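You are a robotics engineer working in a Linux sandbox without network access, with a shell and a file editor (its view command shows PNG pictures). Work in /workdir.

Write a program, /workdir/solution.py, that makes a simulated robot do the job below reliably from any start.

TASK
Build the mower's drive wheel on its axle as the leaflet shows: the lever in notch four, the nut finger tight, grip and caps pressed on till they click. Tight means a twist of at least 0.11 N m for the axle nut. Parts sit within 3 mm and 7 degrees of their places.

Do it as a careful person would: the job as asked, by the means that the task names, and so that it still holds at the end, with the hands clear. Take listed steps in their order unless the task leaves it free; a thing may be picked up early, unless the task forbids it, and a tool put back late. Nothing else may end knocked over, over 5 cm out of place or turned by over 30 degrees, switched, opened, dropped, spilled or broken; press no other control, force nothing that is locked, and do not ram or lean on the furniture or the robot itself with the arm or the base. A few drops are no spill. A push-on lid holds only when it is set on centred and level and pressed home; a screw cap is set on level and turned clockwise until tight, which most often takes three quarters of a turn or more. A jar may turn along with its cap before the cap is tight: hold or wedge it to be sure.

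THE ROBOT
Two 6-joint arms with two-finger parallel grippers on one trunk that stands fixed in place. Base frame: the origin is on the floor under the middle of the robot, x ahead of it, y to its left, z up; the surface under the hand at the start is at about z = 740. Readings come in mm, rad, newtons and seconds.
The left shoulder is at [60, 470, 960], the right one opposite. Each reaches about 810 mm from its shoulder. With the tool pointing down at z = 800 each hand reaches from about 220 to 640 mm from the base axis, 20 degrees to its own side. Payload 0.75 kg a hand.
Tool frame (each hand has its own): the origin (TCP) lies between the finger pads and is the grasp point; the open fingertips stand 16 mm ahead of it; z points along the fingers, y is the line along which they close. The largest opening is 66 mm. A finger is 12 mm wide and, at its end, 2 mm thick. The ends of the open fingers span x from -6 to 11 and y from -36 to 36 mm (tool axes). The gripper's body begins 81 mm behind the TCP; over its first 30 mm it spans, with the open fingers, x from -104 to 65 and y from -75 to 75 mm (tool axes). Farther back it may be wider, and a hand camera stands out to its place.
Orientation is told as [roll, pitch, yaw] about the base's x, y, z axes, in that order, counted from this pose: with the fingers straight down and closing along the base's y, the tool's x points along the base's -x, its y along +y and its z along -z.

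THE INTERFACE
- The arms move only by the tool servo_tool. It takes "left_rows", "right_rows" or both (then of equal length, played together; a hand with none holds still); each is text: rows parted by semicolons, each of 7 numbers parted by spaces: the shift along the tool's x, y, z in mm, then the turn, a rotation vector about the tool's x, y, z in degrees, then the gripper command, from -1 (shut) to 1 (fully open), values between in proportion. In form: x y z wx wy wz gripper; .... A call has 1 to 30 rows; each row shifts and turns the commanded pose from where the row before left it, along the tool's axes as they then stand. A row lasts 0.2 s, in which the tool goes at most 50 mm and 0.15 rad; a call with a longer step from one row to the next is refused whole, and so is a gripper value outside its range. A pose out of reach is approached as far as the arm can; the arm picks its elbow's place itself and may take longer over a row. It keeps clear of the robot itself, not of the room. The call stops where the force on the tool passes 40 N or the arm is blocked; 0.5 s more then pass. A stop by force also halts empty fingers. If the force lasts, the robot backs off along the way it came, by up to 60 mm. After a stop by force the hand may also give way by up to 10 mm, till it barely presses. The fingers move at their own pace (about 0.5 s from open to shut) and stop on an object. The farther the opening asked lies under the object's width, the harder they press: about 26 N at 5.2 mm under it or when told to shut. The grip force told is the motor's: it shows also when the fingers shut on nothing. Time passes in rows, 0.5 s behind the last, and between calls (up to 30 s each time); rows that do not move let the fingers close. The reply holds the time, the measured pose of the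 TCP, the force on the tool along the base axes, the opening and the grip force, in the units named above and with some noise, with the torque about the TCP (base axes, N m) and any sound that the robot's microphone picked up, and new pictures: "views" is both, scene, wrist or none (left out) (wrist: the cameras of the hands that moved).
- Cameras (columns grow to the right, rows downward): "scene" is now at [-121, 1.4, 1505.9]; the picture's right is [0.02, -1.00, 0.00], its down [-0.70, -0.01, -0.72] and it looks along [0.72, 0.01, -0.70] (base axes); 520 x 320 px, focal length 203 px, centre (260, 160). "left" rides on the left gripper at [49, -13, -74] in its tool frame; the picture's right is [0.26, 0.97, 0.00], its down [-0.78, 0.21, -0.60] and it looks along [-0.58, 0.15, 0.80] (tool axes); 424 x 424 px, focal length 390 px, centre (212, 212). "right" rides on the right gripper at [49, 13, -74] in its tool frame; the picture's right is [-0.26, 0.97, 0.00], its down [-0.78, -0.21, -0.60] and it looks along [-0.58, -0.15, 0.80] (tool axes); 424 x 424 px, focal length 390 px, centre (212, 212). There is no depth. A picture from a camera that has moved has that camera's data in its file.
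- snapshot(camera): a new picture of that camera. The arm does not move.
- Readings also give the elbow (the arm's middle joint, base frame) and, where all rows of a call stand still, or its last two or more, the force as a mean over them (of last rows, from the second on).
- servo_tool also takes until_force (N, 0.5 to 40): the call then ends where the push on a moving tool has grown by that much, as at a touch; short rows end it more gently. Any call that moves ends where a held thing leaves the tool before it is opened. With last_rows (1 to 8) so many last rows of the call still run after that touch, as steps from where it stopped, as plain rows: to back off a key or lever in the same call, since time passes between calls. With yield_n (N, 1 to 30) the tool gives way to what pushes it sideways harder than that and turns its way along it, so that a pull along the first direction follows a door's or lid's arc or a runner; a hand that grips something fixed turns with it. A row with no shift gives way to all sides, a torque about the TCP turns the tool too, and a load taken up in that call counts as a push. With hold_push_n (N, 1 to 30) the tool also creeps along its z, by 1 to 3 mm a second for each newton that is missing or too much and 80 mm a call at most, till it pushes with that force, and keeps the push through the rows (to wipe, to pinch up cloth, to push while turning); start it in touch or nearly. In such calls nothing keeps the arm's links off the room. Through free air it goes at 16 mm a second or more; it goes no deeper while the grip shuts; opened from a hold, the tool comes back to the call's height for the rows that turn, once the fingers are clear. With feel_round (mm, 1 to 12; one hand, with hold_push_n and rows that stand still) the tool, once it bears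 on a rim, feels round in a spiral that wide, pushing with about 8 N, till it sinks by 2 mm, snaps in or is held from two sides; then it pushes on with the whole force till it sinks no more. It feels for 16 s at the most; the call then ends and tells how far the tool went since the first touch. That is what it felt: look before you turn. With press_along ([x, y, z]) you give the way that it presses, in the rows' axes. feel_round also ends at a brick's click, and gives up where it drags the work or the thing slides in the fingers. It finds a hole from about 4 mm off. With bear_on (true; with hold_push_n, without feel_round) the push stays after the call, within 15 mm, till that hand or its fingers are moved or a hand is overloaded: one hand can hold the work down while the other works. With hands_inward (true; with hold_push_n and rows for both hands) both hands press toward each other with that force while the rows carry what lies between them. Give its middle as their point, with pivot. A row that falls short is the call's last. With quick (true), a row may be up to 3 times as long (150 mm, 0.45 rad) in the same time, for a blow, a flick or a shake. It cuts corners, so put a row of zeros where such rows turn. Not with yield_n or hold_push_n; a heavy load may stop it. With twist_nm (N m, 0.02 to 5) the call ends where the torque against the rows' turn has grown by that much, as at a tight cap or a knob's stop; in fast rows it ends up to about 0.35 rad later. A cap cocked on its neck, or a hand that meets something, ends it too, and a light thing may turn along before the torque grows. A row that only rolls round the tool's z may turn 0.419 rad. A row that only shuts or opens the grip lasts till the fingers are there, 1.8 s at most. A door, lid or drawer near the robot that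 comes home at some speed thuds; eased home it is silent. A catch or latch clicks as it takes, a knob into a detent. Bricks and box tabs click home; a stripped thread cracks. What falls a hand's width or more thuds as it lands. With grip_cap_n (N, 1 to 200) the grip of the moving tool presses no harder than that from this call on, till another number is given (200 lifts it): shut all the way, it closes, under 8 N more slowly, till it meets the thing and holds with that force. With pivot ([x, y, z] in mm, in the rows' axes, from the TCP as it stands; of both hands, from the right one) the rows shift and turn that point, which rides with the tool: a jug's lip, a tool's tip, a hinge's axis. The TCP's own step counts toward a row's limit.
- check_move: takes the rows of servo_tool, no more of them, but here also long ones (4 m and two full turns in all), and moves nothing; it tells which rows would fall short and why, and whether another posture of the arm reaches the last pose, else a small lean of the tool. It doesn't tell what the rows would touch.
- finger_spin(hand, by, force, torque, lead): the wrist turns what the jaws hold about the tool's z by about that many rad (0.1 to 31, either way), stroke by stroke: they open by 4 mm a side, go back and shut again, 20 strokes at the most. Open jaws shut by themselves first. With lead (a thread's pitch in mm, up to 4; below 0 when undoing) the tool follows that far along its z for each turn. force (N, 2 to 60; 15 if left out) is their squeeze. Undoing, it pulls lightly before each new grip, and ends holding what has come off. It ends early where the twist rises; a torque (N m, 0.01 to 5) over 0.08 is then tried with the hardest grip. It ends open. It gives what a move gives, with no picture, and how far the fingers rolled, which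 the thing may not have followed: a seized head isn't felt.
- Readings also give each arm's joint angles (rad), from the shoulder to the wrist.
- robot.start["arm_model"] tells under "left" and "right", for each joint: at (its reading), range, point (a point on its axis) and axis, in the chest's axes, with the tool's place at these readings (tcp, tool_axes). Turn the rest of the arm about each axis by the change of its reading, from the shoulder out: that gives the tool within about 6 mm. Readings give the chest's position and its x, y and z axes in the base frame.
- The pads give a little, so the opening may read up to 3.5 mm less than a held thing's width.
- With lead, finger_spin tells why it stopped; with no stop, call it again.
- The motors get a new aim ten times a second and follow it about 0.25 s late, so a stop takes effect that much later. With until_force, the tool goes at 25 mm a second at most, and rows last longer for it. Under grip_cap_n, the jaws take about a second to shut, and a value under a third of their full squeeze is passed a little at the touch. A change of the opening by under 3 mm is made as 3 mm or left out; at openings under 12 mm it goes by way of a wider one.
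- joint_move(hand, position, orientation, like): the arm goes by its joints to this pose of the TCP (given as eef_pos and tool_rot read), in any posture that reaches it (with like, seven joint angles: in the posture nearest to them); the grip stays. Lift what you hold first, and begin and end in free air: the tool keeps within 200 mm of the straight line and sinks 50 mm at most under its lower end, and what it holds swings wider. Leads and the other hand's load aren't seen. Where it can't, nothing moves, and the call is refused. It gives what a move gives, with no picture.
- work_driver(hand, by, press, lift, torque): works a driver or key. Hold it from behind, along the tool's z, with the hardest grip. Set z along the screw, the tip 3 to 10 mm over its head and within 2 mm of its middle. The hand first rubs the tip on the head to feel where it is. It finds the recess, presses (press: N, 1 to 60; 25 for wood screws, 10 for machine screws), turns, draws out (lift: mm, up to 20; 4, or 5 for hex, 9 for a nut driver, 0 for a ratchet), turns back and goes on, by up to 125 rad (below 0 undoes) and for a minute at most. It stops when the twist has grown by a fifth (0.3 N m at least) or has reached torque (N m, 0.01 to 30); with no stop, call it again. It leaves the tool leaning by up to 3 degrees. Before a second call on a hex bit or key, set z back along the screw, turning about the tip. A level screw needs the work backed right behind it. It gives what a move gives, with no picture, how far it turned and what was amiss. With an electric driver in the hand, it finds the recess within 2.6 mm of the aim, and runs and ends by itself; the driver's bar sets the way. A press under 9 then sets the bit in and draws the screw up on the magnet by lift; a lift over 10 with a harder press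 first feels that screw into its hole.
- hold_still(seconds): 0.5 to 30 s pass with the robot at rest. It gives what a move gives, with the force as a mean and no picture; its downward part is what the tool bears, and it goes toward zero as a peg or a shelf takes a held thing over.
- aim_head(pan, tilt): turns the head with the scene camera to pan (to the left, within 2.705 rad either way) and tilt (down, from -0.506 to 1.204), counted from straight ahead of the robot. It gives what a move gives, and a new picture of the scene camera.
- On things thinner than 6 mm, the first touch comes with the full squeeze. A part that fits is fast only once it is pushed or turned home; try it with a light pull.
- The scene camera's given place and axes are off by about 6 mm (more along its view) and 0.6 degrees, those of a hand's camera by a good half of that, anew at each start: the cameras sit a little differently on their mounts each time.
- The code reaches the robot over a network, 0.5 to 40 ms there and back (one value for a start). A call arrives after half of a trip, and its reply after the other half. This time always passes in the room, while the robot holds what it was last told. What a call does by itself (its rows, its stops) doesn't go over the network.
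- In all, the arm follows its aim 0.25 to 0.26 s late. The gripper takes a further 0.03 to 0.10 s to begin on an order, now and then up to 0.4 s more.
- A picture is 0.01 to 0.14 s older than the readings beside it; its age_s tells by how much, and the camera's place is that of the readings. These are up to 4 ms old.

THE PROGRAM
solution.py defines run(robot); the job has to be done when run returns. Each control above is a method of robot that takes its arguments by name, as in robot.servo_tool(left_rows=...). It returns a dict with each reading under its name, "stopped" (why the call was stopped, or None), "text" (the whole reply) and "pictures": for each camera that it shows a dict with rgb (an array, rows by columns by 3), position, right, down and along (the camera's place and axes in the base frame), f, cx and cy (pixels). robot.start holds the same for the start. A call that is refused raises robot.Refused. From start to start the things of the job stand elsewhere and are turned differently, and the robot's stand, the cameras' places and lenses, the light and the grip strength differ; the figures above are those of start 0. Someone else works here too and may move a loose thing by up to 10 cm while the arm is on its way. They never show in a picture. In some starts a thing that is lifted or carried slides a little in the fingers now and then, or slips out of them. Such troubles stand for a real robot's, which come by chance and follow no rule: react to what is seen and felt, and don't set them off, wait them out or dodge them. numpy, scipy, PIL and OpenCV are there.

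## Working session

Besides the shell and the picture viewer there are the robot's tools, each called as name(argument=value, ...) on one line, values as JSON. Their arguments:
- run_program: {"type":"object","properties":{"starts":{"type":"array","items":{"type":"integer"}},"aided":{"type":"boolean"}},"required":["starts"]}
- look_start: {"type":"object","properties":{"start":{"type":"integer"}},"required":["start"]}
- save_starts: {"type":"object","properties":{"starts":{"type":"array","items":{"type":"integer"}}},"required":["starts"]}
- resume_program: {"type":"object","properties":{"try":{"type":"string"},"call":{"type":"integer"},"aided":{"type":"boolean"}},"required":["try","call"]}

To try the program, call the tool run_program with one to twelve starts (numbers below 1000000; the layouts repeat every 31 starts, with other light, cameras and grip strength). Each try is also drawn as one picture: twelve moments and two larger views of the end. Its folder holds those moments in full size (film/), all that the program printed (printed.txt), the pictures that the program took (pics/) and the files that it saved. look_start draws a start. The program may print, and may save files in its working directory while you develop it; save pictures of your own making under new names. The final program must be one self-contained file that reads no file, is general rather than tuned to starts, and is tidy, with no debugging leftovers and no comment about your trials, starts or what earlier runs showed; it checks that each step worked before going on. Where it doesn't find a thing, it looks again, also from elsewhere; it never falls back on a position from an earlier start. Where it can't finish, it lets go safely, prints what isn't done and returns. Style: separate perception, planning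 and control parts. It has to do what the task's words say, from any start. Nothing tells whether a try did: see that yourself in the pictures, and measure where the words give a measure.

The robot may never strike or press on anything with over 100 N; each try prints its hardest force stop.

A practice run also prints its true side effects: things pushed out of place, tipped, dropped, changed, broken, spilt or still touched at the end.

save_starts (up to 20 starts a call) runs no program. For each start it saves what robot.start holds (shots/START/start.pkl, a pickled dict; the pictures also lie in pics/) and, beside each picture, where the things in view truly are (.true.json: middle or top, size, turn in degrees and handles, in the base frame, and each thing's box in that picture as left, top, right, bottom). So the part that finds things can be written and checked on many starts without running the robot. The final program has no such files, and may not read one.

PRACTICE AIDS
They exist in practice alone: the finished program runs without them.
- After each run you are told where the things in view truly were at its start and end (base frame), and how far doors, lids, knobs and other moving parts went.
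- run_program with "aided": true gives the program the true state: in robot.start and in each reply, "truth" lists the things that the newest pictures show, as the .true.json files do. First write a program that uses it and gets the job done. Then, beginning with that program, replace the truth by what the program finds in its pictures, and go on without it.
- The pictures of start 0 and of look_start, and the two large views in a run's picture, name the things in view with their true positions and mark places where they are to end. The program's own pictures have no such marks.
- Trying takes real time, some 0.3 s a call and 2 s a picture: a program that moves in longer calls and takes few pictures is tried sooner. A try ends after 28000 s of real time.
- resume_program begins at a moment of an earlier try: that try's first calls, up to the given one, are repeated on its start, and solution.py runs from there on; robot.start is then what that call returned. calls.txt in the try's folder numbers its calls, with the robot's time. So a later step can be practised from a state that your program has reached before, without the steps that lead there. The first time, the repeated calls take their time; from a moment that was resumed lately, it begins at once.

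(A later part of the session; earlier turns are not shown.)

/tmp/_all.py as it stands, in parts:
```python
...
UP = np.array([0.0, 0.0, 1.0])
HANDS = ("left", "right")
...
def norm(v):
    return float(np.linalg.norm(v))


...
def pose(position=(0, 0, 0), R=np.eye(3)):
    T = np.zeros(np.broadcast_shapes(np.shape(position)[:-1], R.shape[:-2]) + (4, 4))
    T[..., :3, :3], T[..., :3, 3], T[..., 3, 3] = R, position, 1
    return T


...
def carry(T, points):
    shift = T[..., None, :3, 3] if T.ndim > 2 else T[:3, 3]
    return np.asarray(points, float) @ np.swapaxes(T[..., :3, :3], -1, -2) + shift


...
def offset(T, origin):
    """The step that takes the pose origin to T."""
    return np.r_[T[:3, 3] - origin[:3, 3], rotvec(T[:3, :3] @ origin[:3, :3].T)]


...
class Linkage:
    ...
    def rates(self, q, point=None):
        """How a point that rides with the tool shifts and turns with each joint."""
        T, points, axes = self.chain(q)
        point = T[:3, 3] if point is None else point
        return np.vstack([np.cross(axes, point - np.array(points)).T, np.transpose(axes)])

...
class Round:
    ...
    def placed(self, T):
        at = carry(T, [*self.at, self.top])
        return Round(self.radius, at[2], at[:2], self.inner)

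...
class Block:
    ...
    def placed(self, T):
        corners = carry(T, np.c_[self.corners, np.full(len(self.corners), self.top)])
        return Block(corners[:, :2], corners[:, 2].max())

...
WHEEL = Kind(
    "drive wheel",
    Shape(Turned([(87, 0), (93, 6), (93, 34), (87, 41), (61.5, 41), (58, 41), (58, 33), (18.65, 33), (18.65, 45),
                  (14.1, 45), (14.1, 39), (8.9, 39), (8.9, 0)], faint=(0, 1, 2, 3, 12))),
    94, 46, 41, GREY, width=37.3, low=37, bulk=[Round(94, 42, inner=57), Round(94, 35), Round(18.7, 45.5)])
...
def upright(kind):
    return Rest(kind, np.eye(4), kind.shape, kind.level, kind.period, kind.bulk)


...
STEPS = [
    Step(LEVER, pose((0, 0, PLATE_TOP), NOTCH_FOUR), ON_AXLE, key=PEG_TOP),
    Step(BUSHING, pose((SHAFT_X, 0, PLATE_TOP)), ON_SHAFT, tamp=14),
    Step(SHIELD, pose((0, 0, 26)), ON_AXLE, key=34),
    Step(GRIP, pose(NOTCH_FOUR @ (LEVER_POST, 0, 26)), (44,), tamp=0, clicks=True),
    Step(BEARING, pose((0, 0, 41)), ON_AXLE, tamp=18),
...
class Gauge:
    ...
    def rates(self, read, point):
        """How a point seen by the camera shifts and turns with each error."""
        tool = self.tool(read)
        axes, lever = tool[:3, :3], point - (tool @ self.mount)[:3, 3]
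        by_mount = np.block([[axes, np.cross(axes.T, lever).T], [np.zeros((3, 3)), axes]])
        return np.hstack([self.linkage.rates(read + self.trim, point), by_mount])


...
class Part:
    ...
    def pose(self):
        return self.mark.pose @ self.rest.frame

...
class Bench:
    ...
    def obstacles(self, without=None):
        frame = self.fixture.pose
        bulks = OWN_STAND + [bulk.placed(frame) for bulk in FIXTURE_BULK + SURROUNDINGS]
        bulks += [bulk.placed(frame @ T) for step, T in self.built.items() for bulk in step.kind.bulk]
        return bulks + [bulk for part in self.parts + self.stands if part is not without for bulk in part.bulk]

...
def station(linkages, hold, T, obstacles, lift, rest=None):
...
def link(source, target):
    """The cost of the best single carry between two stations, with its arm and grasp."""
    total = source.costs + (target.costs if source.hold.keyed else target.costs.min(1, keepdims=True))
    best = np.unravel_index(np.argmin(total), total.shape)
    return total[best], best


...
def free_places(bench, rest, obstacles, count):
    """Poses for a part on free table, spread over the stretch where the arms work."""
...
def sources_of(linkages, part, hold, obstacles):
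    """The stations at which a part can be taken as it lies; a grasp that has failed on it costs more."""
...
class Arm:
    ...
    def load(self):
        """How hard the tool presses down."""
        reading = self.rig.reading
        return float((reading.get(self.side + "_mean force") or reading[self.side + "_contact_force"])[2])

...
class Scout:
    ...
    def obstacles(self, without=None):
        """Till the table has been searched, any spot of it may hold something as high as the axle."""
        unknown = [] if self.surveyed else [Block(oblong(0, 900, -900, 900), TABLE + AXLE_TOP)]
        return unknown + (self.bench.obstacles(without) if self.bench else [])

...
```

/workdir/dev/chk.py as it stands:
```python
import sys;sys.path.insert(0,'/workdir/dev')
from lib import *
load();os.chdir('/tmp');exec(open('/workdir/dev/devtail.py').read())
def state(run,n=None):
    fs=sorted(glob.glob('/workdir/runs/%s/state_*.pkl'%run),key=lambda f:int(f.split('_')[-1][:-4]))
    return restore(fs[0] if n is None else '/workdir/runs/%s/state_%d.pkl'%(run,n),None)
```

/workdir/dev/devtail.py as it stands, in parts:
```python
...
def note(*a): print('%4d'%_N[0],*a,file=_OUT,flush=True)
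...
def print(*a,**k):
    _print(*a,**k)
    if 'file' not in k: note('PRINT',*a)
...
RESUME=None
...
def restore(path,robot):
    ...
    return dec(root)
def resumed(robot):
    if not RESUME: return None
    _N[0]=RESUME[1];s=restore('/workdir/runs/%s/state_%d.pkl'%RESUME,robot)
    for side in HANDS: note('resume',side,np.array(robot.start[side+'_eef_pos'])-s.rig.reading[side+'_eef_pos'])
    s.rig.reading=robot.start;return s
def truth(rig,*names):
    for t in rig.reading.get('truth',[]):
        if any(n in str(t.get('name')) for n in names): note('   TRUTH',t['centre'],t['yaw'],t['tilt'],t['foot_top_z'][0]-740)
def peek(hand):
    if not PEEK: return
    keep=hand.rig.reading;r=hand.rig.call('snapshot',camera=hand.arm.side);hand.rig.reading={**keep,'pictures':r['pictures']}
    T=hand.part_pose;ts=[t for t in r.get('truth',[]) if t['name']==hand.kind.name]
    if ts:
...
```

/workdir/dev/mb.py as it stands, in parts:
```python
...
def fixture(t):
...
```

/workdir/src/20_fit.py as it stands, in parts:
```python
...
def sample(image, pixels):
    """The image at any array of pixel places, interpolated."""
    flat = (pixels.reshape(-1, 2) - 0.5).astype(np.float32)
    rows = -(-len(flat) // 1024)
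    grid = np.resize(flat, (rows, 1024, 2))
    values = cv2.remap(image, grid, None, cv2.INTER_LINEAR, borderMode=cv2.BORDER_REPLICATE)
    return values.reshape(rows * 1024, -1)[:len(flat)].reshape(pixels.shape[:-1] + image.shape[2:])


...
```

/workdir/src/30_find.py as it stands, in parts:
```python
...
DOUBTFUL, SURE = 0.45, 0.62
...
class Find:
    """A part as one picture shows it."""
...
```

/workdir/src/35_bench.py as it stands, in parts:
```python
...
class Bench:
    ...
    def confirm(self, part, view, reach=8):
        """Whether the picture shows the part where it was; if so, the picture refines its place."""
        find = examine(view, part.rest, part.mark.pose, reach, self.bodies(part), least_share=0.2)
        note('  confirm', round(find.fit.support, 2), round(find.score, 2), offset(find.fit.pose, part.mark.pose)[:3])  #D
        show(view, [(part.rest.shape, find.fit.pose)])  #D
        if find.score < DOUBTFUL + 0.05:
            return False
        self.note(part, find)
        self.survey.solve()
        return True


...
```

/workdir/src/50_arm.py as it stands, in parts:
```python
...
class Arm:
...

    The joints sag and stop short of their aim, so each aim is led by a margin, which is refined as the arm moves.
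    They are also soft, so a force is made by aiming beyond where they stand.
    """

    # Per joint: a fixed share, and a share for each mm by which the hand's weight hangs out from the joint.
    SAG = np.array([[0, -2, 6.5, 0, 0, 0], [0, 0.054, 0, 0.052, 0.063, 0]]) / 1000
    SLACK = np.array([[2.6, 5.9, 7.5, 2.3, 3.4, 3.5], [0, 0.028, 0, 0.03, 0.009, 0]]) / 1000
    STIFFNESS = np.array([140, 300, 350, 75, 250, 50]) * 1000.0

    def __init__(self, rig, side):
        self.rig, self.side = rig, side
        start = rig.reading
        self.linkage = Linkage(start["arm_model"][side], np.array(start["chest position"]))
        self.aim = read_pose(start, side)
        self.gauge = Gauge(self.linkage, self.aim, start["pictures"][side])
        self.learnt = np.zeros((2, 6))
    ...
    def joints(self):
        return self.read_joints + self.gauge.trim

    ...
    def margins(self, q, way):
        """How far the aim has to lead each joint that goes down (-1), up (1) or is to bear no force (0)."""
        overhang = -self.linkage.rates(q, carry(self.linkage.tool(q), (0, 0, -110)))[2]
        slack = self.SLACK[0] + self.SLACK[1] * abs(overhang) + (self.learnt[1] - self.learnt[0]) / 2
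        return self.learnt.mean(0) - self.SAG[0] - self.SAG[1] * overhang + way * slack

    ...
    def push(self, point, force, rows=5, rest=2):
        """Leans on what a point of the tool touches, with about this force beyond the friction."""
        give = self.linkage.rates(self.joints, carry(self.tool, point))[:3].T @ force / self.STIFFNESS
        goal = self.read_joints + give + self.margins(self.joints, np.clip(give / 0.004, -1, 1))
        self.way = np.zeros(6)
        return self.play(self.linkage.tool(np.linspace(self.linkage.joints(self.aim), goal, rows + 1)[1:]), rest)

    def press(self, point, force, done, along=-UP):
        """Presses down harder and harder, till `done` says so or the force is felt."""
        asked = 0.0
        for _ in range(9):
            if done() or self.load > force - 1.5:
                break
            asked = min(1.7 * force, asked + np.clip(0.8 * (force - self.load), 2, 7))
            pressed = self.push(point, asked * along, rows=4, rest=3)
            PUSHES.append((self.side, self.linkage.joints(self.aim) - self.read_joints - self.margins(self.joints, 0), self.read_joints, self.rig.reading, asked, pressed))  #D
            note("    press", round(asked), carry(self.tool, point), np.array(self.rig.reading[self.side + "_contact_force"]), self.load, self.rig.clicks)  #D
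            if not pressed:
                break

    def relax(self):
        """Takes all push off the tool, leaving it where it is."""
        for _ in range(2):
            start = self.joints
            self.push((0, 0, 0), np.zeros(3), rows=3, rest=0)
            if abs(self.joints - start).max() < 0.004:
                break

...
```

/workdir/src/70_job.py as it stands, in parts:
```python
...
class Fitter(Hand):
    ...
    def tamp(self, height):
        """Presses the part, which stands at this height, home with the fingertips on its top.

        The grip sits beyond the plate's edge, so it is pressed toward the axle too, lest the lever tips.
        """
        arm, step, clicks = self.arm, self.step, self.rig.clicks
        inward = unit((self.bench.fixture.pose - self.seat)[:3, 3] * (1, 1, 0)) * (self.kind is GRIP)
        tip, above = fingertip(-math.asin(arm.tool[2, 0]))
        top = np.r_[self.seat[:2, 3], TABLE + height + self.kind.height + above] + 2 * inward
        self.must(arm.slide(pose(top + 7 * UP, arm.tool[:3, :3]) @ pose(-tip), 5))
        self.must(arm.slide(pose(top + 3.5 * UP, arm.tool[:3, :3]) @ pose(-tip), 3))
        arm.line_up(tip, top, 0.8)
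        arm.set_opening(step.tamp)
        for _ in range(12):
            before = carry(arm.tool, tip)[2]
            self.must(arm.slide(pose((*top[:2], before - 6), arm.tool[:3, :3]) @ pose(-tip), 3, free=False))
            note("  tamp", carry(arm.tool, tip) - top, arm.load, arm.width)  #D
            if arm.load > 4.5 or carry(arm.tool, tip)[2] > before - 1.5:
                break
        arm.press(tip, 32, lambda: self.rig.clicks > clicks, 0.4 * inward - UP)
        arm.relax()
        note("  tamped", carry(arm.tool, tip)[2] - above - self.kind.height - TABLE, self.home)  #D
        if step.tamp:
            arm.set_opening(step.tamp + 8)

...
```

```bash
cd /workdir && cat src/30_find.py dev/sh.py
```

```text
# ====================================================================== perception: finding things

DOUBTFUL, SURE = 0.45, 0.62


def chroma(rgb):
    """Red and blue against green, which shadows leave nearly unchanged."""
    logs = np.log(rgb.astype(np.float32) + 4)
    return logs[..., (0, 2)] - logs[..., 1:2]


def spot_fixture(view):
    """The fixture's rough pose in a picture of the scene camera, by its red plate; None if it doesn't show."""
    cell, half = 4.0, 36
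    x, y = np.meshgrid(np.arange(120, 850, cell), np.arange(-600, 600, cell))
    red = sample(chroma(view.rgb), view.project(np.stack([x, y, np.full_like(x, TABLE + PLATE_TOP)], -1)))[..., 0]
    red = np.clip((red - np.median(red) - 0.1) / 0.25, 0, 1).astype(np.float32)
    foot, best = np.array(FOOT), (0.5, None)
    for angle in np.radians(np.arange(0, 360, 4)):
        plate, below = np.zeros((2, 2 * half + 1, 2 * half + 1), np.uint8)
        for mask, outline in ((plate, PLATE), (below, foot)):
            cv2.fillPoly(mask, [np.round(outline @ turn_z(angle)[:2, :2].T / cell + half).astype(np.int32)], 1)
        around = cv2.dilate(plate | below, np.ones((7, 7), np.uint8)) - (plate | below)
        score = cv2.filter2D(red, -1, plate / plate.sum() - around / around.sum())
        at = np.unravel_index(np.argmax(score), score.shape)
        if score[at] > best[0]:
            best = score[at], pose([x[at], y[at], TABLE], turn_z(angle))
    return best[1]


def fit_fixture(view, T, reach):
    """The fixture's pose in a hand's picture, where it shows up to `reach` pixels from T."""
    fits = []
    for angle in (0, -0.07, 0.07) if reach > 30 else (0,):
        start = seek(view, FIXTURE, nudged(T, np.r_[0, 0, 0, 0, 0, angle]), reach)
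        fits.append(fit_edges(view, FIXTURE, start, weights(10, 10, 10, 0.05, 0.05, 0.05), reaches=(9, 6, 4, 3, 2, 1.5)))
    return max(fits, key=lambda fit: fit.support)


class Overhead:
    """A hand's picture laid flat as if seen from straight above, in cells of 1 mm, to search it for outlines."""

    SPAN, BORDER, UNSEEN = 460, 150, 0.1

    def __init__(self, view):
        self.view, self.levels = view, {}
        self.corner = view.on_level(view.centre, TABLE)[:2] - self.SPAN / 2

    def maps(self, level):
        level = 4 * round(level / 4)
        if level not in self.levels:
            x, y = np.meshgrid(*(start + np.arange(self.SPAN) for start in self.corner))
            pixels = self.view.project(np.stack([x, y, np.full_like(x, TABLE + level)], -1))
            maps = edge_maps(sample(self.view.tone, pixels))
            maps[:, sample(self.view.openness, pixels) < 5] = self.UNSEEN
            self.levels[level] = np.pad(maps, ((0, 0), (self.BORDER,) * 2, (self.BORDER,) * 2),
                                        constant_values=self.UNSEEN)
        return self.levels[level]

    def places(self, rest, count=2, least=0.22):
        """The poses at which the picture matches the part's outline best."""
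        maps, scores, outlines = self.maps(rest.level), [], outlines_of(rest)
        for _, cells, ways in outlines:
            scores.append(sum(maps[way, y:y + self.SPAN:2, x:x + self.SPAN:2]
                              for (x, y), way in zip(cells + self.BORDER, ways)) / len(ways))
        score, turn = np.max(scores, axis=0), np.argmax(scores, axis=0)
        found = []
        while len(found) < count and score.max() > least:
            y, x = np.unravel_index(np.argmax(score), score.shape)
            found.append(pose([*(self.corner + (2 * x, 2 * y)), TABLE], turn_z(outlines[turn[y, x]][0])))
            cv2.circle(score, (int(x), int(y)), int(rest.kind.radius), 0, -1)
        return found


@cache
def outlines_of(rest):
    """For each of a part's distinct turns: the cells of its outline from above, and their normals' directions."""
    eye = np.array([0.1, 0, 5000])
    points, tangents = rest.shape.edges(np.eye(4), eye, 1.0)
    shown = np.isinf(rest.shape.hit(np.eye(4), points, unit(eye - points)))
    shown &= (abs(points[:, 2] - rest.level) < 4.5) & (abs(tangents[:, 2]) < 0.9)
    thin = np.flatnonzero(shown)[::1 + shown.sum() // 90]
    points, normals = points[thin], np.cross(tangents[thin], UP)
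    arc_step = 9.0 if rest.kind.radius > 50 else 3.0
    count = max(1, math.ceil(rest.period * np.linalg.norm(points[:, :2], axis=1).max() / arc_step))
    return [(angle, np.round(points @ turn_z(angle).T)[:, :2].astype(int), direction_bins(normals @ turn_z(angle).T))
            for angle in np.arange(count) * rest.period / count]


def table_tint(view):
    tints = chroma(view.rgb[::4, ::4])[view.openness[::4, ::4] > 3]
    green = tints[(tints[:, 0] < -0.06) & (tints[:, 1] < 0.05)]
    return np.median(green, axis=0) if len(green) > 300 else np.array([-0.35, -0.18])


def shows_table(view, points):
    """Which points show the table's green, and which of them are in the open at all."""
    pixels = view.project(points)
    tint = chroma(sample(view.rgb, pixels)) - table_tint(view)
    in_open = sample(view.openness, pixels) > 4
    return in_open & (abs(tint) < (0.16, 0.2)).all(-1), in_open


def off_colour(view, kind, T):
    """How far the colour of the pixels that a part would cover is from the part's."""
    pixels = np.clip(view.project(carry(T, kind.shape.edges(T, view.eye, 3.0)[0])), 0, view.size)
    pixels = np.transpose(grid(*np.linspace(pixels.min(0), pixels.max(0), 24).T))
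    pixels = pixels[np.isfinite(kind.shape.hit(T, view.eye, view.rays(pixels))) & (sample(view.openness, pixels) > 2)]
    if len(pixels) < 10:
        return 1.0
    tint = chroma(sample(view.rgb, pixels).mean(0)) - table_tint(view)
    least, most = np.reshape(kind.tint, (2, 2)).T
    return norm(tint - np.clip(tint, least, most))


def green_around(view, rest, T):
    """The share of a part's near surroundings that shows the table."""
    points = carry(T, footprint(rest.bulk, 9, 8.0))
    points = points[np.min([bulk.placed(T).gaps(points) for bulk in rest.bulk], axis=0) > 5]
    green, in_open = shows_table(view, points[view.unhidden(points, [(rest.shape, T)])])
    return green.sum() / max(1, in_open.sum())


@dataclass(eq=False)
class Find:
    """A part as one picture shows it."""
    rest: Rest
    view: HandView
    fit: Fit
    score: float = 0.0

    @property
    def bulk(self):
        return [bulk.placed(self.fit.pose) for bulk in self.rest.bulk]


def examine(view, rest, T, reach=5, bodies=(), least_share=0.7):
    """How well a picture bears out a part lying within `reach` pixels of T."""
    start = seek(view, rest.shape, T, reach, bodies, stride=1)
    start = shifted(T, view.on_level(view.project(start[:3, 3]), T[2, 3]) - T[:3, 3])
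    fit = fit_edges(view, rest.shape, start, weights(3, 3, 1, 0.01, 0.01, 0.15), bodies=bodies,
                    reaches=(5, 3, 2, 1.5) if rest.kind.radius > 50 else (2.5, 1.5))
    if fit.support < DOUBTFUL:
        return Find(rest, view, fit)
    return Find(rest, view, fit, fit.support - off_colour(view, rest.kind, fit.pose @ rest.frame)
                - 0.5 * max(0, least_share - share_in_sight(view, rest.shape, fit.pose, bodies))
                - 0.5 * max(0, 0.5 - green_around(view, rest, fit.pose)))


def search(view, rests):
    overhead = Overhead(view)
    finds = [examine(view, rest, T) for rest in rests for T in overhead.places(rest)]
    return [find for find in finds if find.score > DOUBTFUL]


def best_finds(finds, wanted, taken):
    """The best finds of the wanted kinds that keep off each other and off the room already taken."""
    chosen, wanted, taken = [], list(wanted), list(taken)
    for find in sorted(finds, key=lambda find: -find.score - 0.15 * (find.rest.kind.radius > 50)):
        middle = find.fit.pose[:3, 3]
        if find.rest.kind in wanted and all(bulk.gaps(middle) > 4 for bulk in taken):
            chosen.append(find)
            wanted.remove(find.rest.kind)
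            taken += find.bulk
    return chosen
import cv2,numpy as np,glob,sys
a,b=int(sys.argv[2]),int(sys.argv[3]);c=int(sys.argv[4]) if len(sys.argv)>4 else 4;s=int(sys.argv[5]) if len(sys.argv)>5 else 400
fs=[f for f in sorted(glob.glob('/workdir/runs/%s/show/*.jpg'%sys.argv[1])) if a<=int(f.split('/')[-1][:4])<=b]
ims=[cv2.resize(cv2.imread(f),(s,s),interpolation=cv2.INTER_AREA) for f in fs]
ims+=[ims[0]*0]*(-len(ims)%c)
cv2.imwrite('/workdir/v/b.png',np.vstack([np.hstack(ims[i:i+c]) for i in range(0,len(ims),c)]))
```

```bash
cd /workdir && python3 dev/sh.py 020_start9 85 100 4 400; ./nt 020_start0 | sed -n '/CHECKPOINT ball/,/CHECKPOINT bronze w/p' | cut -c1-120;  ./nt 020_start6 | sed -n '/CHECKPOINT ball/,/CHECKPOINT bronze w/p' | cut -c1-120
```

```text
 188 CHECKPOINT ball bearing
 188 ball bearing left cost 0.3 lean 15.0 via None
 195 lower [ 1. -1.3 0.7] 1.3
 196 shut ball bearing 26.4 off [ 0.2 0.2 0.2 -0.3 -1.7 0.2]
 198 held 0.69 380 26.4 [ 0.6 0.1 -0.8 -0. -0.2 0. ]
 200 held 0.7 379 26.4 [ 0.2 -0. -0.1 0.1 0.5 0. ]
 205 dipped 95 89.9 [-1.8 0.7 49. 0.1 1.1 0.3] [-2.2 2. 1.7] 26.4 497.9
 206 true 89.0 tilt 1 yaw -60.0
 210 dipped 80 78.2 [-1. -0.2 37.3 0.3 0.2 -0.1] [-0.9 -0.6 7. ] 26.4 503.2
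 211 true 75.0 tilt 7 yaw -60.0
 212 down 75.5 [ 0.6 -0.5 34.6 -0.1 -0.1 -0.1] [-3. 4.1 10.3] 26.4 505.0
 213 true 74.0 tilt 2 yaw -58.0
 214 down 75.3 [ 0.7 -0.5 34.5 -0.2 -0.1 -0.2] [-4.4 5.6 10.2] 26.4 506.7
 215 true 75.0 tilt 1 yaw -58.0
 216 wiggled 74.0 [ 0.8 -0.4 33.1 -0.2 0.1 0.6] [ 0.3 -3.1 1.9] 26.4 512.3
 217 true 73.0 tilt 1 yaw -56.0
 225 tamp [-0. -1. -0.8] -1.0 18.3
 226 tamp [ 0.7 -1.5 -1.6] 11.6 18.6
 227 press 7 [397.8 -13. 821.5] [ 1.5 -1.5 11.9] 11.76 1
 228 press 14 [397.1 -13.2 820.6] [ 0. -2. 17.1] 16.25 1
 229 press 21 [397.1 -13.3 820.2] [ 3. -3.8 23.3] 22.61 1
 230 press 28 [397.2 -13. 819.8] [ 2.3 -2.7 22.9] 23.02 1
 231 press 35 [397.4 -13. 818.9] [ 5.1 -6.7 27.2] 29.13 1
 232 press 37 [396.5 -12.2 813.5] [ 6.7 -9.2 29.2] 29.36 1
 233 press 39 [395.9 -11.9 811. ] [ 4.8 -7.4 31.2] 30.9 1
 234 tamped 61.8 41.0
 237 built ball bearing 0.63 225 [ 0. -0.1 22.3 -0.6 -1.1 -0.1]
 237 TRUTH [400.0, -15.0, 808.0] -53.0 5 62.0
 237 TRUTH [226.0, 68.0, 744.0] 42.0 0 0.0
 237 CHECKPOINT bronze washer
 202 CHECKPOINT ball bearing
 202 ball bearing right cost 0.8 lean 22.0 via None
 210 lower [-0.1 0.1 2.6] 1.0
 211 lower [-0.1 -0.3 1.8] 1.1
 212 lower [-0.2 -0.3 1.7] 1.4
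 213 shut ball bearing 26.1 off [ 0. -0.3 1.6 -0.2 0. 0. ]
 215 held 0.66 349 26.1 [ 1.8 0. 0.8 -0.5 1.4 -0.1]
 217 held 0.64 345 26.1 [-0.1 -0. 0. 0. -0.4 -0. ]
 221 dipped 95 87.6 [-0.2 -0.3 46.6 -0.4 0.8 -0. ] [-4.7 -4.7 -0.8] 26.1 514.5
 222 true 87.0 tilt 1 yaw 84.0
 224 dipped 80 78.7 [-0.6 -0.3 37.8 -0.1 0.3 0.2] [2.7 2.3 6. ] 26.1 517.0
 225 true 78.0 tilt 1 yaw 84.0
 226 STOP it sank and bears again, or is held from two sides
 227 sync [0. 0.1 0. ]
 227 felt 73.3 [-0.1 0.1 32.3 0.2 0.6 0.2] [-6.4 -4. -7.7] 26.1 526.0
 228 true 73.0 tilt 0 yaw 84.0
 229 down 71.3 [ 0.8 0.8 30.3 0.1 0.1 -0.4] [ 1.3 -0.7 15.8] 26.1 527.7
 230 true 70.0 tilt 5 yaw 84.0
 231 wiggled 69.4 [ 0.8 0.3 28.5 0.2 -0.3 0.1] [ 0. 0.7 -4.1] 26.1 533.3
 232 true 69.0 tilt 4 yaw 85.0
 241 tamp [ 1.5 0.7 -0.2] 14.5 17.7
 242 press 7 [ 398.6 -113.3 818.8] [-1.1 -2. 12.7] 12.76 1
 243 press 14 [ 398.6 -113.3 818.7] [-1.9 -2.3 15.5] 16.24 1
 244 press 21 [ 398.6 -113.3 818.4] [ 1.3 0.4 22.8] 22.36 1
 245 press 28 [ 398.6 -113. 814.3] [ 0.4 1.5 19.8] 20.44 1
 246 press 35 [ 398.8 -113.5 806.1] [ 5.2 6.2 25. ] 25.0 1
 247 press 41 [ 396.9 -115.4 790.4] [ 7.2 7.5 21.2] 20.91 1
 248 STOP the force on the tool passed its limit at 40 N (the readings are from after the stop)
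 249 sync [ 0. -0. 0.3]
 249 press 48 [ 396.9 -114.9 790.9] [-1. 0.4 1.5] 1.5 1
 250 tamped 41.2 41.0
 253 built ball bearing 0.79 207 [-0. -0.2 0.2 -0.1 0.7 -0. ]
 253 TRUTH [400.0, -115.0, 786.0] 86.0 1 41.0
 253 TRUTH [234.0, 105.0, 744.0] 121.0 0 0.0
 253 CHECKPOINT bronze washer
```

View /workdir/v/b.png

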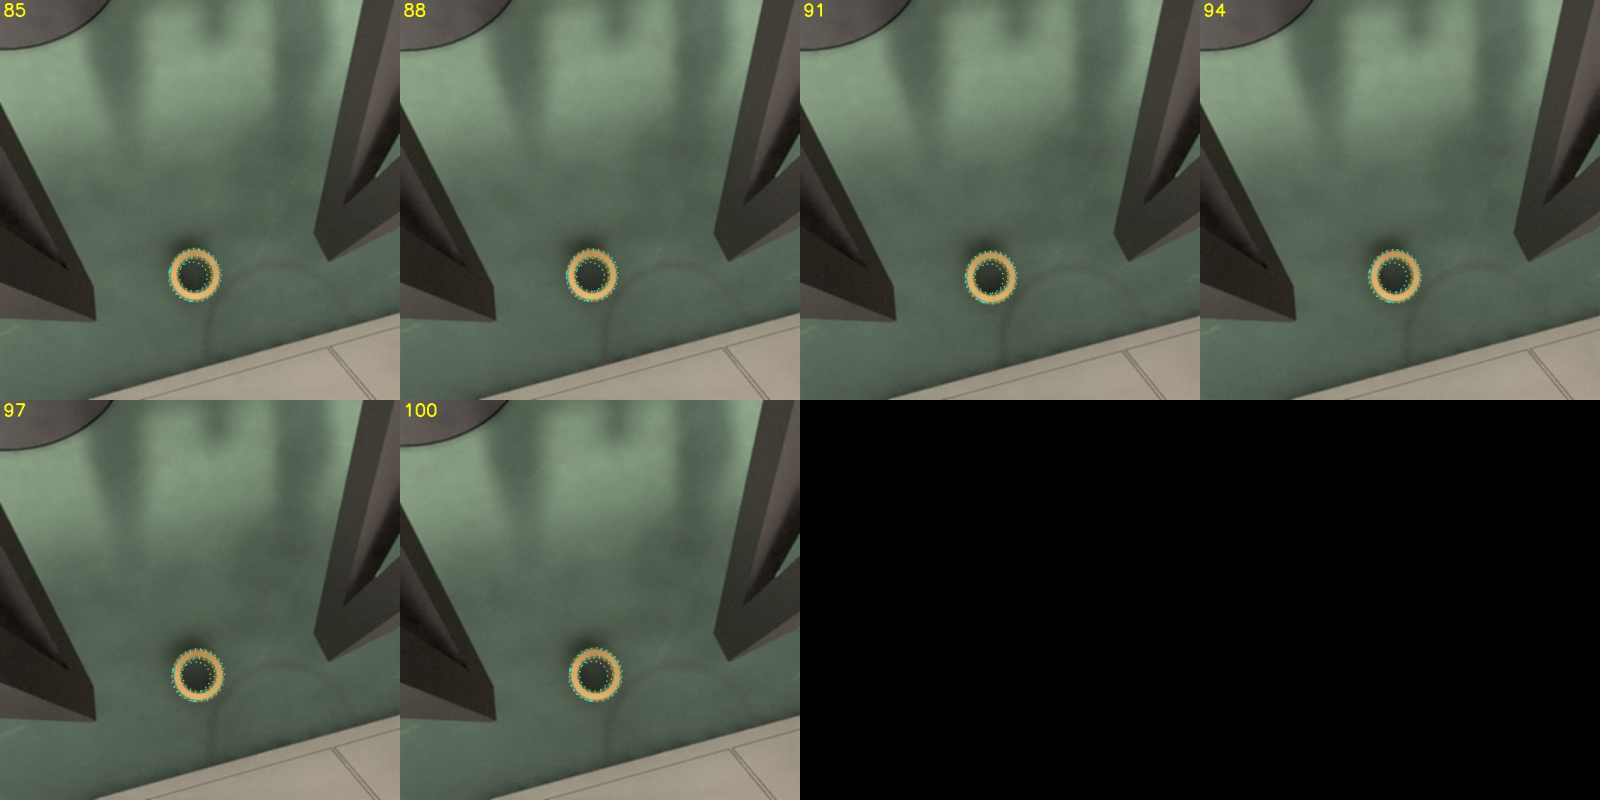

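```bash
cd /workdir && cat > dev/stiff2.py <<'E'
exec(open('/workdir/dev/chk.py').read())
import pickle
rows=[]
for d in sorted(glob.glob('/workdir/runs/%s_start*'%sys.argv[1])):
    sc=state(d.split('/')[-1])
    for side,dq,q,r,asked,ok in pickle.load(open(d+'/pushes.pkl','rb')):
        if not ok: continue
        lk=sc.rig.arms[side].linkage
        W=np.r_[r[side+'_contact_force'],np.array(r[side+'_wrist_torque'])*1000]
        rows.append((dq,-lk.rates(q).T@W,asked,W))
dq=np.array([r[0] for r in rows]);t=np.array([r[1] for r in rows])
np.set_printoptions(precision=2)
for j in range(6):
    A=np.c_[dq[:,j],np.ones(len(dq))];c=np.linalg.lstsq(A,t[:,j],rcond=None)[0]
    print(j,'k',round(c[0]/1000),'off',round(c[1]),'res',round(np.std(A@c-t[:,j])),'sd',round(np.std(t[:,j])),'mean',round(t[:,j].mean()),'dq',dq[:,j].mean().round(4),dq[:,j].std().round(4))
for r in rows[:24]: print(round(r[2]),r[0]*1000,r[1]/1000)
E
python3 dev/stiff2.py 020
cat > /tmp/w.py <<'E'
exec(open('/workdir/dev/chk.py').read())
sc=state('020_start3',395);b=sc.bench;lk=[a.linkage for a in sc.rig.arms.values()]
p=[p for p in b.parts if p.kind is WHEEL][0];step=STEPS[9]
oth=b.obstacles(p)
print([(q.kind.name,q.middle) for q in b.parts+b.stands],b.fixture.pose[:3,3])
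src=sources_of(lk,p,WHEEL,b.obstacles())[0];print(src.costs.min((1,2)))
seat=b.fixture.pose@b.seat(step);goal=station(lk,WHEEL,seat,oth+[k.placed(seat) for k in WHEEL.bulk],step.depth+16);print(goal.costs.min((1,2)))
for T in free_places(b,upright(WHEEL),oth,24):
    s=station(lk,WHEEL,T,oth+[k.placed(T) for k in WHEEL.bulk],40);print(T[:2,3],s.costs.min((1,2)),round(link(src,s)[0],1),round(link(s,goal)[0],1))
E
python3 /tmp/w.py
```

```text
0 k 148 off -36 res 357 sd 814 mean 185 dq 0.0015 0.005
1 k 225 off -1872 res 1682 sd 4457 mean 11074 dq 0.0576 0.0184
2 k 297 off 1175 res 1894 sd 3261 mean 6083 dq 0.0165 0.0089
3 k 71 off 16 res 195 sd 724 mean -297 dq -0.0044 0.0098
4 k 148 off 56 res 567 sd 1582 mean -29 dq -0.0006 0.01
5 k 10 off -5 res 40 sd 44 mean -5 dq 0.0 0.0018
7 [ 0.18 37.34  9.89 -6.49  3.81 -0.55] [ 0.33  5.45  2.82 -0.21  0.42 -0.06]
14 [-0.08 54.75  8.93 -8.55 15.   -1.34] [-0.2  10.29  6.35 -0.53  1.44 -0.03]
21 [ -0.33  65.94  21.15 -11.66  13.64   1.95] [-0.03 14.12  9.21 -0.75  2.37 -0.06]
28 [ -0.4   81.56  27.05 -14.91  15.37  -0.14] [-0.37 14.34  8.43 -0.82  1.79 -0.09]
33 [ -0.13  92.43  30.24 -18.38  19.04  -1.03] [-0.37 21.69 13.54 -1.26  3.1  -0.12]
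7 [  1.23  28.94   5.6  -10.73 -11.22   0.22] [ 0.27  3.37  1.25 -0.91 -1.   -0.02]
14 [ -1.97  35.32   5.91 -16.65 -11.53   0.1 ] [-1.08  4.52  1.47 -1.59 -1.41  0.03]
21 [  8.03  50.02   3.51 -23.29 -14.57  -1.3 ] [ 1.18  8.49  2.58 -1.76 -2.88 -0.07]
7 [ 0.11 37.2   4.23 -6.9   9.01 -0.57] [-0.31  7.16  4.42 -0.57  0.76  0.03]
14 [ 0.74 46.99 17.57 -8.35  3.38 -2.65] [ 0.62 10.2   6.06 -0.52  0.98  0.02]
21 [ -0.21  62.05  22.75 -13.24   7.76   1.64] [-0.32 14.26  9.01 -1.12  1.8   0.05]
28 [ -0.43  76.1   28.77 -17.85   8.29  -0.01] [-0.24 14.02  8.67 -1.16  1.71 -0.02]
35 [ -1.59  88.41  36.59 -18.13  10.4   -2.91] [-0.31 17.11 11.43 -1.49  2.76 -0.04]
37 [ -1.28  89.96  29.07 -18.14  21.27  -0.41] [-0.3  18.67 12.93 -1.54  3.4  -0.01]
39 [  0.02  98.    32.2  -22.55  19.32  -0.36] [-0.   19.51 12.84 -1.41  3.    0.04]
7 [ 0.21 34.34  6.05  1.17  3.19  0.29] [-0.45  7.93  4.7  -0.17  0.3  -0.03]
14 [ 0.51 49.53  8.33  1.43  2.39  0.85] [ 0.35 10.68  6.54  0.2   0.64  0.01]
21 [ 0.35 60.45 16.05  3.8  -1.21  0.45] [-0.4   8.97  3.75 -0.11 -0.91  0.01]
28 [ 1.34 70.93 20.15  2.05  0.75  2.13] [ 0.25 11.37  6.8   0.11  0.65  0.03]
35 [ 1.16 85.87 23.34  3.69 -0.23  1.83] [ 0.26 15.52  7.71  0.17 -0.48 -0.  ]
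37 [ 0.14 87.03 30.24  6.07 -7.17  0.17] [ 0.07 17.12  8.01  0.06 -1.03  0.  ]
7 [ 0.52 36.    2.28 -1.13  5.25  0.99] [-0.17  6.73  4.46 -0.08  0.44  0.03]
14 [ 0.2  47.93  6.98 -0.72  4.85 -1.41] [ 0.76 10.14  6.65  0.16  0.64 -0.01]
21 [ 0.28 55.54 14.43 -0.8   2.03  0.56] [ 0.49  8.65  4.47  0.06 -0.28  0.02]
[('drive wheel', array([580.6, 175.2, 781. ])), ('steel washer', array([306.9, 206.9, 756.3])), ('hub cap', array([ 599.9, -202.3,  775.1])), ('axle nut', array([394.4,  99.8, 750. ])), ('ball bearing', array([410.2,  55.8, 748.5])), ('bronze washer', array([ 312.5, -449.4,  757.1]))] [ 455.3 -163.4  740. ]
[0.2 inf]
[4.7 0.1]
[562. 164.] [0.2 inf] 0.3 8.9
[522. 204.] [0.1 inf] 0.3 8.9
[ 542. -436.] [inf 0.1] inf 0.2
[602. 204.] [0.2 inf] 0.4 8.9
[462. 224.] [0.1 inf] 0.3 8.9
[ 502. -476.] [inf 0.1] inf 0.2
[ 582. -396.] [inf 0.1] inf 0.2
[ 582. -476.] [inf 0.1] inf 0.2
[ 622. -436.] [inf 0.1] inf 0.2
```

```bash
cd /workdir && python3 - <<'E'
import re
def sub(f,a,b,n=1):
    s=open(f).read();assert s.count(a)>=1,(f,a);open(f,'w').write(s.replace(a,b) if n==0 else s.replace(a,b,n))
sub('src/20_fit.py',"    rows = -(-len(flat) // 1024)\n","    rows = 1 + len(flat) // 1024\n")
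sub('src/30_find.py',"    return green.sum() / max(1, in_open.sum())","    return (green.sum() + 2) / (in_open.sum() + 2)")
sub('src/30_find.py',"DOUBTFUL, SURE = 0.45, 0.62","FAINT, DOUBTFUL, SURE = 0.33, 0.45, 0.62")
sub('src/30_find.py',"    if fit.support < DOUBTFUL:\n        return Find(rest, view, fit)","    if fit.support < FAINT:\n        return Find(rest, view, fit)")
sub('src/35_bench.py',"        if find.score < DOUBTFUL + 0.05:\n","        if find.score < np.interp(norm(offset(find.fit.pose, part.mark.pose)[:3]), (2, 4), (FAINT, DOUBTFUL + 0.05)):\n")
sub('src/50_arm.py',"np.array([140, 300, 350, 75, 250, 50])","np.array([140, 245, 340, 72, 180, 50])")
s=open('src/50_arm.py').read()
a=s.index("    def press(self");b=s.index("    def relax(self")
s=s[:a]+'''    def press(self, point, force, done, along=-UP):
        """Presses down harder and harder, till `done` says so, or till the tool sinks no more under this force."""
        asked, sunk = 0.0, 0.0
        for _ in range(18):
            if done() or (self.load > force - 2.5 or asked > 1.2 * force) and sunk < 0.4:
                break
            asked += np.clip(0.8 * (force - self.load), 0, 6 if sunk < 1.5 else 1)
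            before = carry(self.tool, point)[2]
            pressed = self.push(point, asked * along, rows=4, rest=3)
            sunk = before - carry(self.tool, point)[2]
            PUSHES.append((self.side, self.linkage.joints(self.aim) - self.read_joints - self.margins(self.joints, 0), self.read_joints, self.rig.reading, asked, pressed))  #D
            note("    press", round(asked), carry(self.tool, point), np.array(self.rig.reading[self.side + "_contact_force"]), self.load, self.rig.clicks)  #D
            if not pressed:
                break

'''+s[b:]
open('src/50_arm.py','w').write(s)
sub('src/70_job.py',"arm.press(tip, 32,","arm.press(tip, 35,")
s=open('dev/devtail.py').read()
a=s.index("def resumed(robot):");b=s.index("def truth(")
s=s[:a]+'''def resumed(robot):
    import glob
    if robot.start['clock']<1: return None
    key='%.1f %s %s'%(robot.start['clock'],np.round(robot.start['left_eef_pos']),np.round(robot.start['right_eef_pos']))
    for f in sorted(glob.glob('/workdir/runs/*/state_*.pkl'),reverse=True)[:400]:
        if RESUME and not any(r in f for r in RESUME): continue
        s=restore(f,robot);r=s.rig.reading
        if abs(r['clock']-robot.start['clock'])<3 and all(norm(np.array(robot.start[side+'_eef_pos'])-r[side+'_eef_pos'])<1.5 for side in HANDS):
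            _N[0]=int(f.split('_')[-1][:-4]);note('resume',f,robot.start['clock']-r['clock'],[np.array(robot.start[side+'_eef_pos'])-r[side+'_eef_pos'] for side in HANDS])
            s.rig.reading=robot.start;return s
    raise RuntimeError('no state '+key)
'''+s[b:]
open('dev/devtail.py','w').write(s)
E
echo "LAST=12;PEEK=True;RESUME=['020_start3/state_395','020_start6/state_419']" > dev/opt.py; ./mk.sh devtail opt; tail -5 runs/020_start3/calls.txt | cut -c1-150; du -sh runs
```

```text
393 732.6 s servo_tool
394 734.1 s servo_tool
395 736.7 s servo_tool
396 742.7 s servo_tool
397 748.6 s servo_tool
1018M	runs
```

resume_program(try="020_start6", call=419, aided=true)

```text
start 6: the program ran to its end; ended at 1209 s after 146 calls; force stops 1, the hardest at 40 N; side effects: none; picture: runs/021_start6/film.png
truly, at the start (base frame, mm): height lever middle [497.0, -496.0, 753.0], turned -87.0 degrees; dust shield middle [374.0, -333.0, 747.0], turned 70.0 degrees; bronze washer middle [255.0, -400.0, 755.0], turned -90.0 degrees; pinion gear middle [428.0, -592.0, 747.0], turned -58.0 degrees; ball bearing middle [585.0, -97.0, 744.0], turned -113.0 degrees; ball bearing middle [234.0, 105.0, 744.0], turned 121.0 degrees; spacer sleeve middle [399.0, 16.0, 750.0], turned 153.0 degrees; drive wheel middle [492.0, 206.0, 763.0], turned 144.0 degrees; lever grip middle [492.0, -330.0, 751.0], turned -167.0 degrees; pinion cap middle [274.0, -448.0, 744.0], turned 39.0 degrees; hub cap middle [511.0, -101.0, 758.0], turned -88.0 degrees
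truly, at the end (base frame, mm): height lever middle [382.0, -177.0, 771.0], turned -106.0 degrees; ball bearing middle [400.0, -115.0, 818.0], turned -85.0 degrees; drive wheel middle [400.0, -115.0, 794.0], turned -18.0 degrees; steel washer middle [400.0, -115.0, 824.0], turned 103.0 degrees; lever grip middle [363.0, -241.0, 780.0], turned -30.0 degrees; hub cap middle [321.0, -329.0, 758.0], turned 35.0 degrees; crank gear middle [450.0, -720.0, 751.0], turned -55.0 degrees; sump cover middle [302.0, -814.0, 766.0], turned -90.0 degrees; drive pulley middle [525.0, -715.0, 749.0], turned -90.0 degrees
```

```bash
cd /workdir && ./nt 021_start6 | grep -v "^ *[0-9]* lower\|sync" | cut -c1-125; python3 dev/sh.py 021_start6 436 565 7 270
```

```text
 419 resume /workdir/runs/020_start6/state_419.pkl 0.0 [array([ 0.3, 0.1, -0.2]), array([ 0.1, 0.1, -0.1])]
 419 CHECKPOINT drive wheel
 419 hub cap right cost 4.3 lean 7.0 via [ 318. -328. 740.]
 426 shut hub cap 45.0 off [-1.5 -0. -0.7 0.1 -0.4 -0.3]
 428 held 0.69 350 45.0 [-0.3 -0.1 0.2 0.2 -0.4 0. ]
 430 held 0.64 350 44.7 [-0. 0.2 0.1 -0.1 0. -0. ]
 436 drive wheel left cost 1.6 lean 30.0 via None
 443 shut drive wheel 37.8 off [ 0.6 -0.4 -0.2 -0.7 -1. -0.4]
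 445 held 0.65 431 37.8 [-0.4 -0.3 -0.1 0.1 -0. 0.1]
 447 held 0.67 431 37.8 [ 0.2 -0.1 0.1 0.2 0.3 0.1]
 453 dipped 95 91.3 [-0.8 0.8 60.4 0.2 -0.2 -0.2] [-2.3 4.2 -3.3] 37.8 974.4
 454 true 90.0 tilt 0 yaw -19.0
 458 dipped 70 68.1 [ 0.6 -0.7 37.2 -0.5 -0.1 -0. ] [-1.5 1. -2.5] 37.8 979.7
 459 true 67.0 tilt 0 yaw -18.0
 461 wiggled 41.5 [-0.5 0.5 10.5 -0.1 0. 0.1] [-3.1 4.3 -2.2] 37.8 987.6
 462 true 41.0 tilt 0 yaw -18.0
 463 down 37.4 [ 0.8 -1. 6.5 -0.4 -0. 0.1] [-0.8 -0.3 0.1] 37.8 989.3
 464 true 37.0 tilt 0 yaw -18.0
 465 down 31.1 [-0. 0.5 0.2 -0.3 -0.1 0.2] [ 1.6 -1.9 0.3] 37.8 991.1
 466 true 30.0 tilt 0 yaw -18.0
 467 press 6 [ 397.2 -113.9 770.9] [ 2.5 -4.1 12.5] 11.94 2
 468 press 12 [ 397.1 -113.9 770.9] [ 1.6 -2.7 12.1] 13.47 2
 469 press 18 [ 397. -114.9 770.9] [ 4.3 -5.7 21.6] 21.1 2
 470 press 21 [ 397.1 -115.2 770.8] [ 0.1 -1.3 24.3] 23.59 2
 476 built drive wheel 0.69 495 [-0.3 0.2 0. 0.2 -0.4 -0. ]
 476 TRUTH [400.0, -115.0, 794.0] -18.0 0 30.0
 476 CHECKPOINT ball bearing
 476 ball bearing left cost 1.5 lean 30.0 via None
 485 shut ball bearing 26.1 off [ 0.7 0.3 0.5 0.7 -0.1 0.1]
 487 held 0.8 327 26.1 [ 0.3 0. -0.4 -0.1 0.2 -0.1]
 489 held 0.83 327 26.1 [-0. -0. 0. 0.2 -0. 0.1]
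 493 dipped 95 95.4 [ 2.3 -0.4 25.5 -0.5 -0.4 0.7] [-1.5 2.6 0.2] 26.1 1054.8
 494 true 95.0 tilt 1 yaw -83.0
 495 STOP it sank and bears again, or is held from two sides
 496 felt 84.6 [ 1.2 -0.6 14.7 -0.6 -0.6 0.8] [ 0.6 -1.3 -0.7] 26.1 1060.1
 497 true 79.0 tilt 14 yaw -85.0
 501 dipped 80 81.5 [ 0.6 0.3 11.5 0.2 0.2 0.2] [ 0.5 -1.6 1.4] 26.1 1066.0
 502 true 76.0 tilt 16 yaw -86.0
 503 STOP it sank and bears again, or is held from two sides
 504 felt 75.6 [ 1.1 -0.3 5.6 0.4 0.1 0.2] [-0.6 1.4 -7.3] 26.1 1072.7
 505 true 71.0 tilt 14 yaw -86.0
 506 down 75.7 [ 1.3 -0.5 5.8 0.2 -0.1 0.2] [ 4.2 -7.7 -2. ] 26.1 1074.3
 507 true 71.0 tilt 13 yaw -86.0
 508 wiggled 77.2 [ 1.1 -0.7 7.2 -0.1 -0.2 0.5] [ 4.6 -9.8 -1.9] 26.1 1079.8
 509 true 73.0 tilt 13 yaw -85.0
 516 tamp [ 0.4 -2.1 7. ] -0.1 18.3
 517 press 6 [ 395.8 -113.2 827. ] [-2.3 2.7 5.6] 4.66 2
 518 press 7 [ 394.7 -112. 824.1] [-2.4 5.2 7.8] 7.38 2
 519 press 8 [ 394.6 -111.6 823.6] [-2.5 3.2 9.1] 9.81 2
 520 press 14 [ 394. -111.3 821.9] [ 0.9 -2.5 18.6] 18.22 2
 521 press 15 [ 393.9 -111.3 821.9] [ 0.1 -1.8 19.7] 18.13 2
 522 press 21 [ 393.8 -111.3 821.8] [ 0.1 -1.3 22.1] 23.36 2
 523 press 27 [ 393.9 -111.4 821.6] [ 2.7 -6. 28.9] 29.54 2
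 524 press 31 [ 393.9 -111.4 821.4] [ 1.8 -4.3 32.2] 31.9 2
 525 press 34 [ 394.1 -111.6 820.9] [ 0.8 -1.9 35. ] 36.55 2
 526 press 34 [ 394.1 -111.6 820.7] [ 3.2 -5.6 33.4] 33.38 2
 528 tamped 78.1 70.0
 533 built ball bearing 0.48 197 [-0.1 0. 3.4 -2.6 -1.5 0.1]
 533 TRUTH [400.0, -115.0, 818.0] -86.0 8 71.0
 534 built ball bearing 0.63 190 [ 0.3 0.1 1.5 -1. 0.8 -0. ]
 534 TRUTH [400.0, -115.0, 818.0] -86.0 8 71.0
 534 CHECKPOINT steel washer
 534 steel washer left cost 1.5 lean 30.0 via None
 542 shut steel washer 20.1 off [-0.6 -0.3 -0.8 -0. -1.9 0.1]
 544 held 0.72 159 20.1 [ 0.8 0.1 0.4 0. -0.2 0. ]
 546 held 0.74 160 20.1 [ 0.2 -0.1 -0.5 0. 0.4 0. ]
 549 dipped 95 91.6 [-0.3 1.4 11.6 0.3 0.4 0.2] [-0.9 1.6 1.5] 20.1 1168.9
 550 true 90.0 tilt 1 yaw 103.0
 551 down 84.9 [ 0.6 -0. 5. -0. 0.1 0.3] [ 0.3 -1.4 4.1] 20.1 1170.7
 552 true 83.0 tilt 2 yaw 103.0
 553 down 84.5 [ 0.6 -0.1 4.6 -0. 0.1 0.3] [-0.6 1.5 4.1] 20.1 1172.2
 554 true 82.0 tilt 4 yaw 103.0
 555 wiggled 83.8 [ 0.2 -0.1 3.9 -0.1 0.2 0.2] [ 1.1 -5.5 0.1] 20.1 1177.8
 556 true 81.0 tilt 7 yaw 103.0
 562 built steel washer 0.55 107 [-0.1 0.3 4.4 -0.9 0.2 0. ]
 562 TRUTH [400.0, -115.0, 824.0] 103.0 7 80.0
 563 built steel washer 0.54 102 [ 0.3 0.2 1.2 -0.6 -0.4 0. ]
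 563 TRUTH [400.0, -115.0, 824.0] 103.0 7 80.0
 564 built steel washer 0.55 102 [-0.3 0.1 2.1 -0.9 0.1 0. ]
 564 TRUTH [400.0, -115.0, 824.0] 103.0 7 80.0
 564 CHECKPOINT 
```

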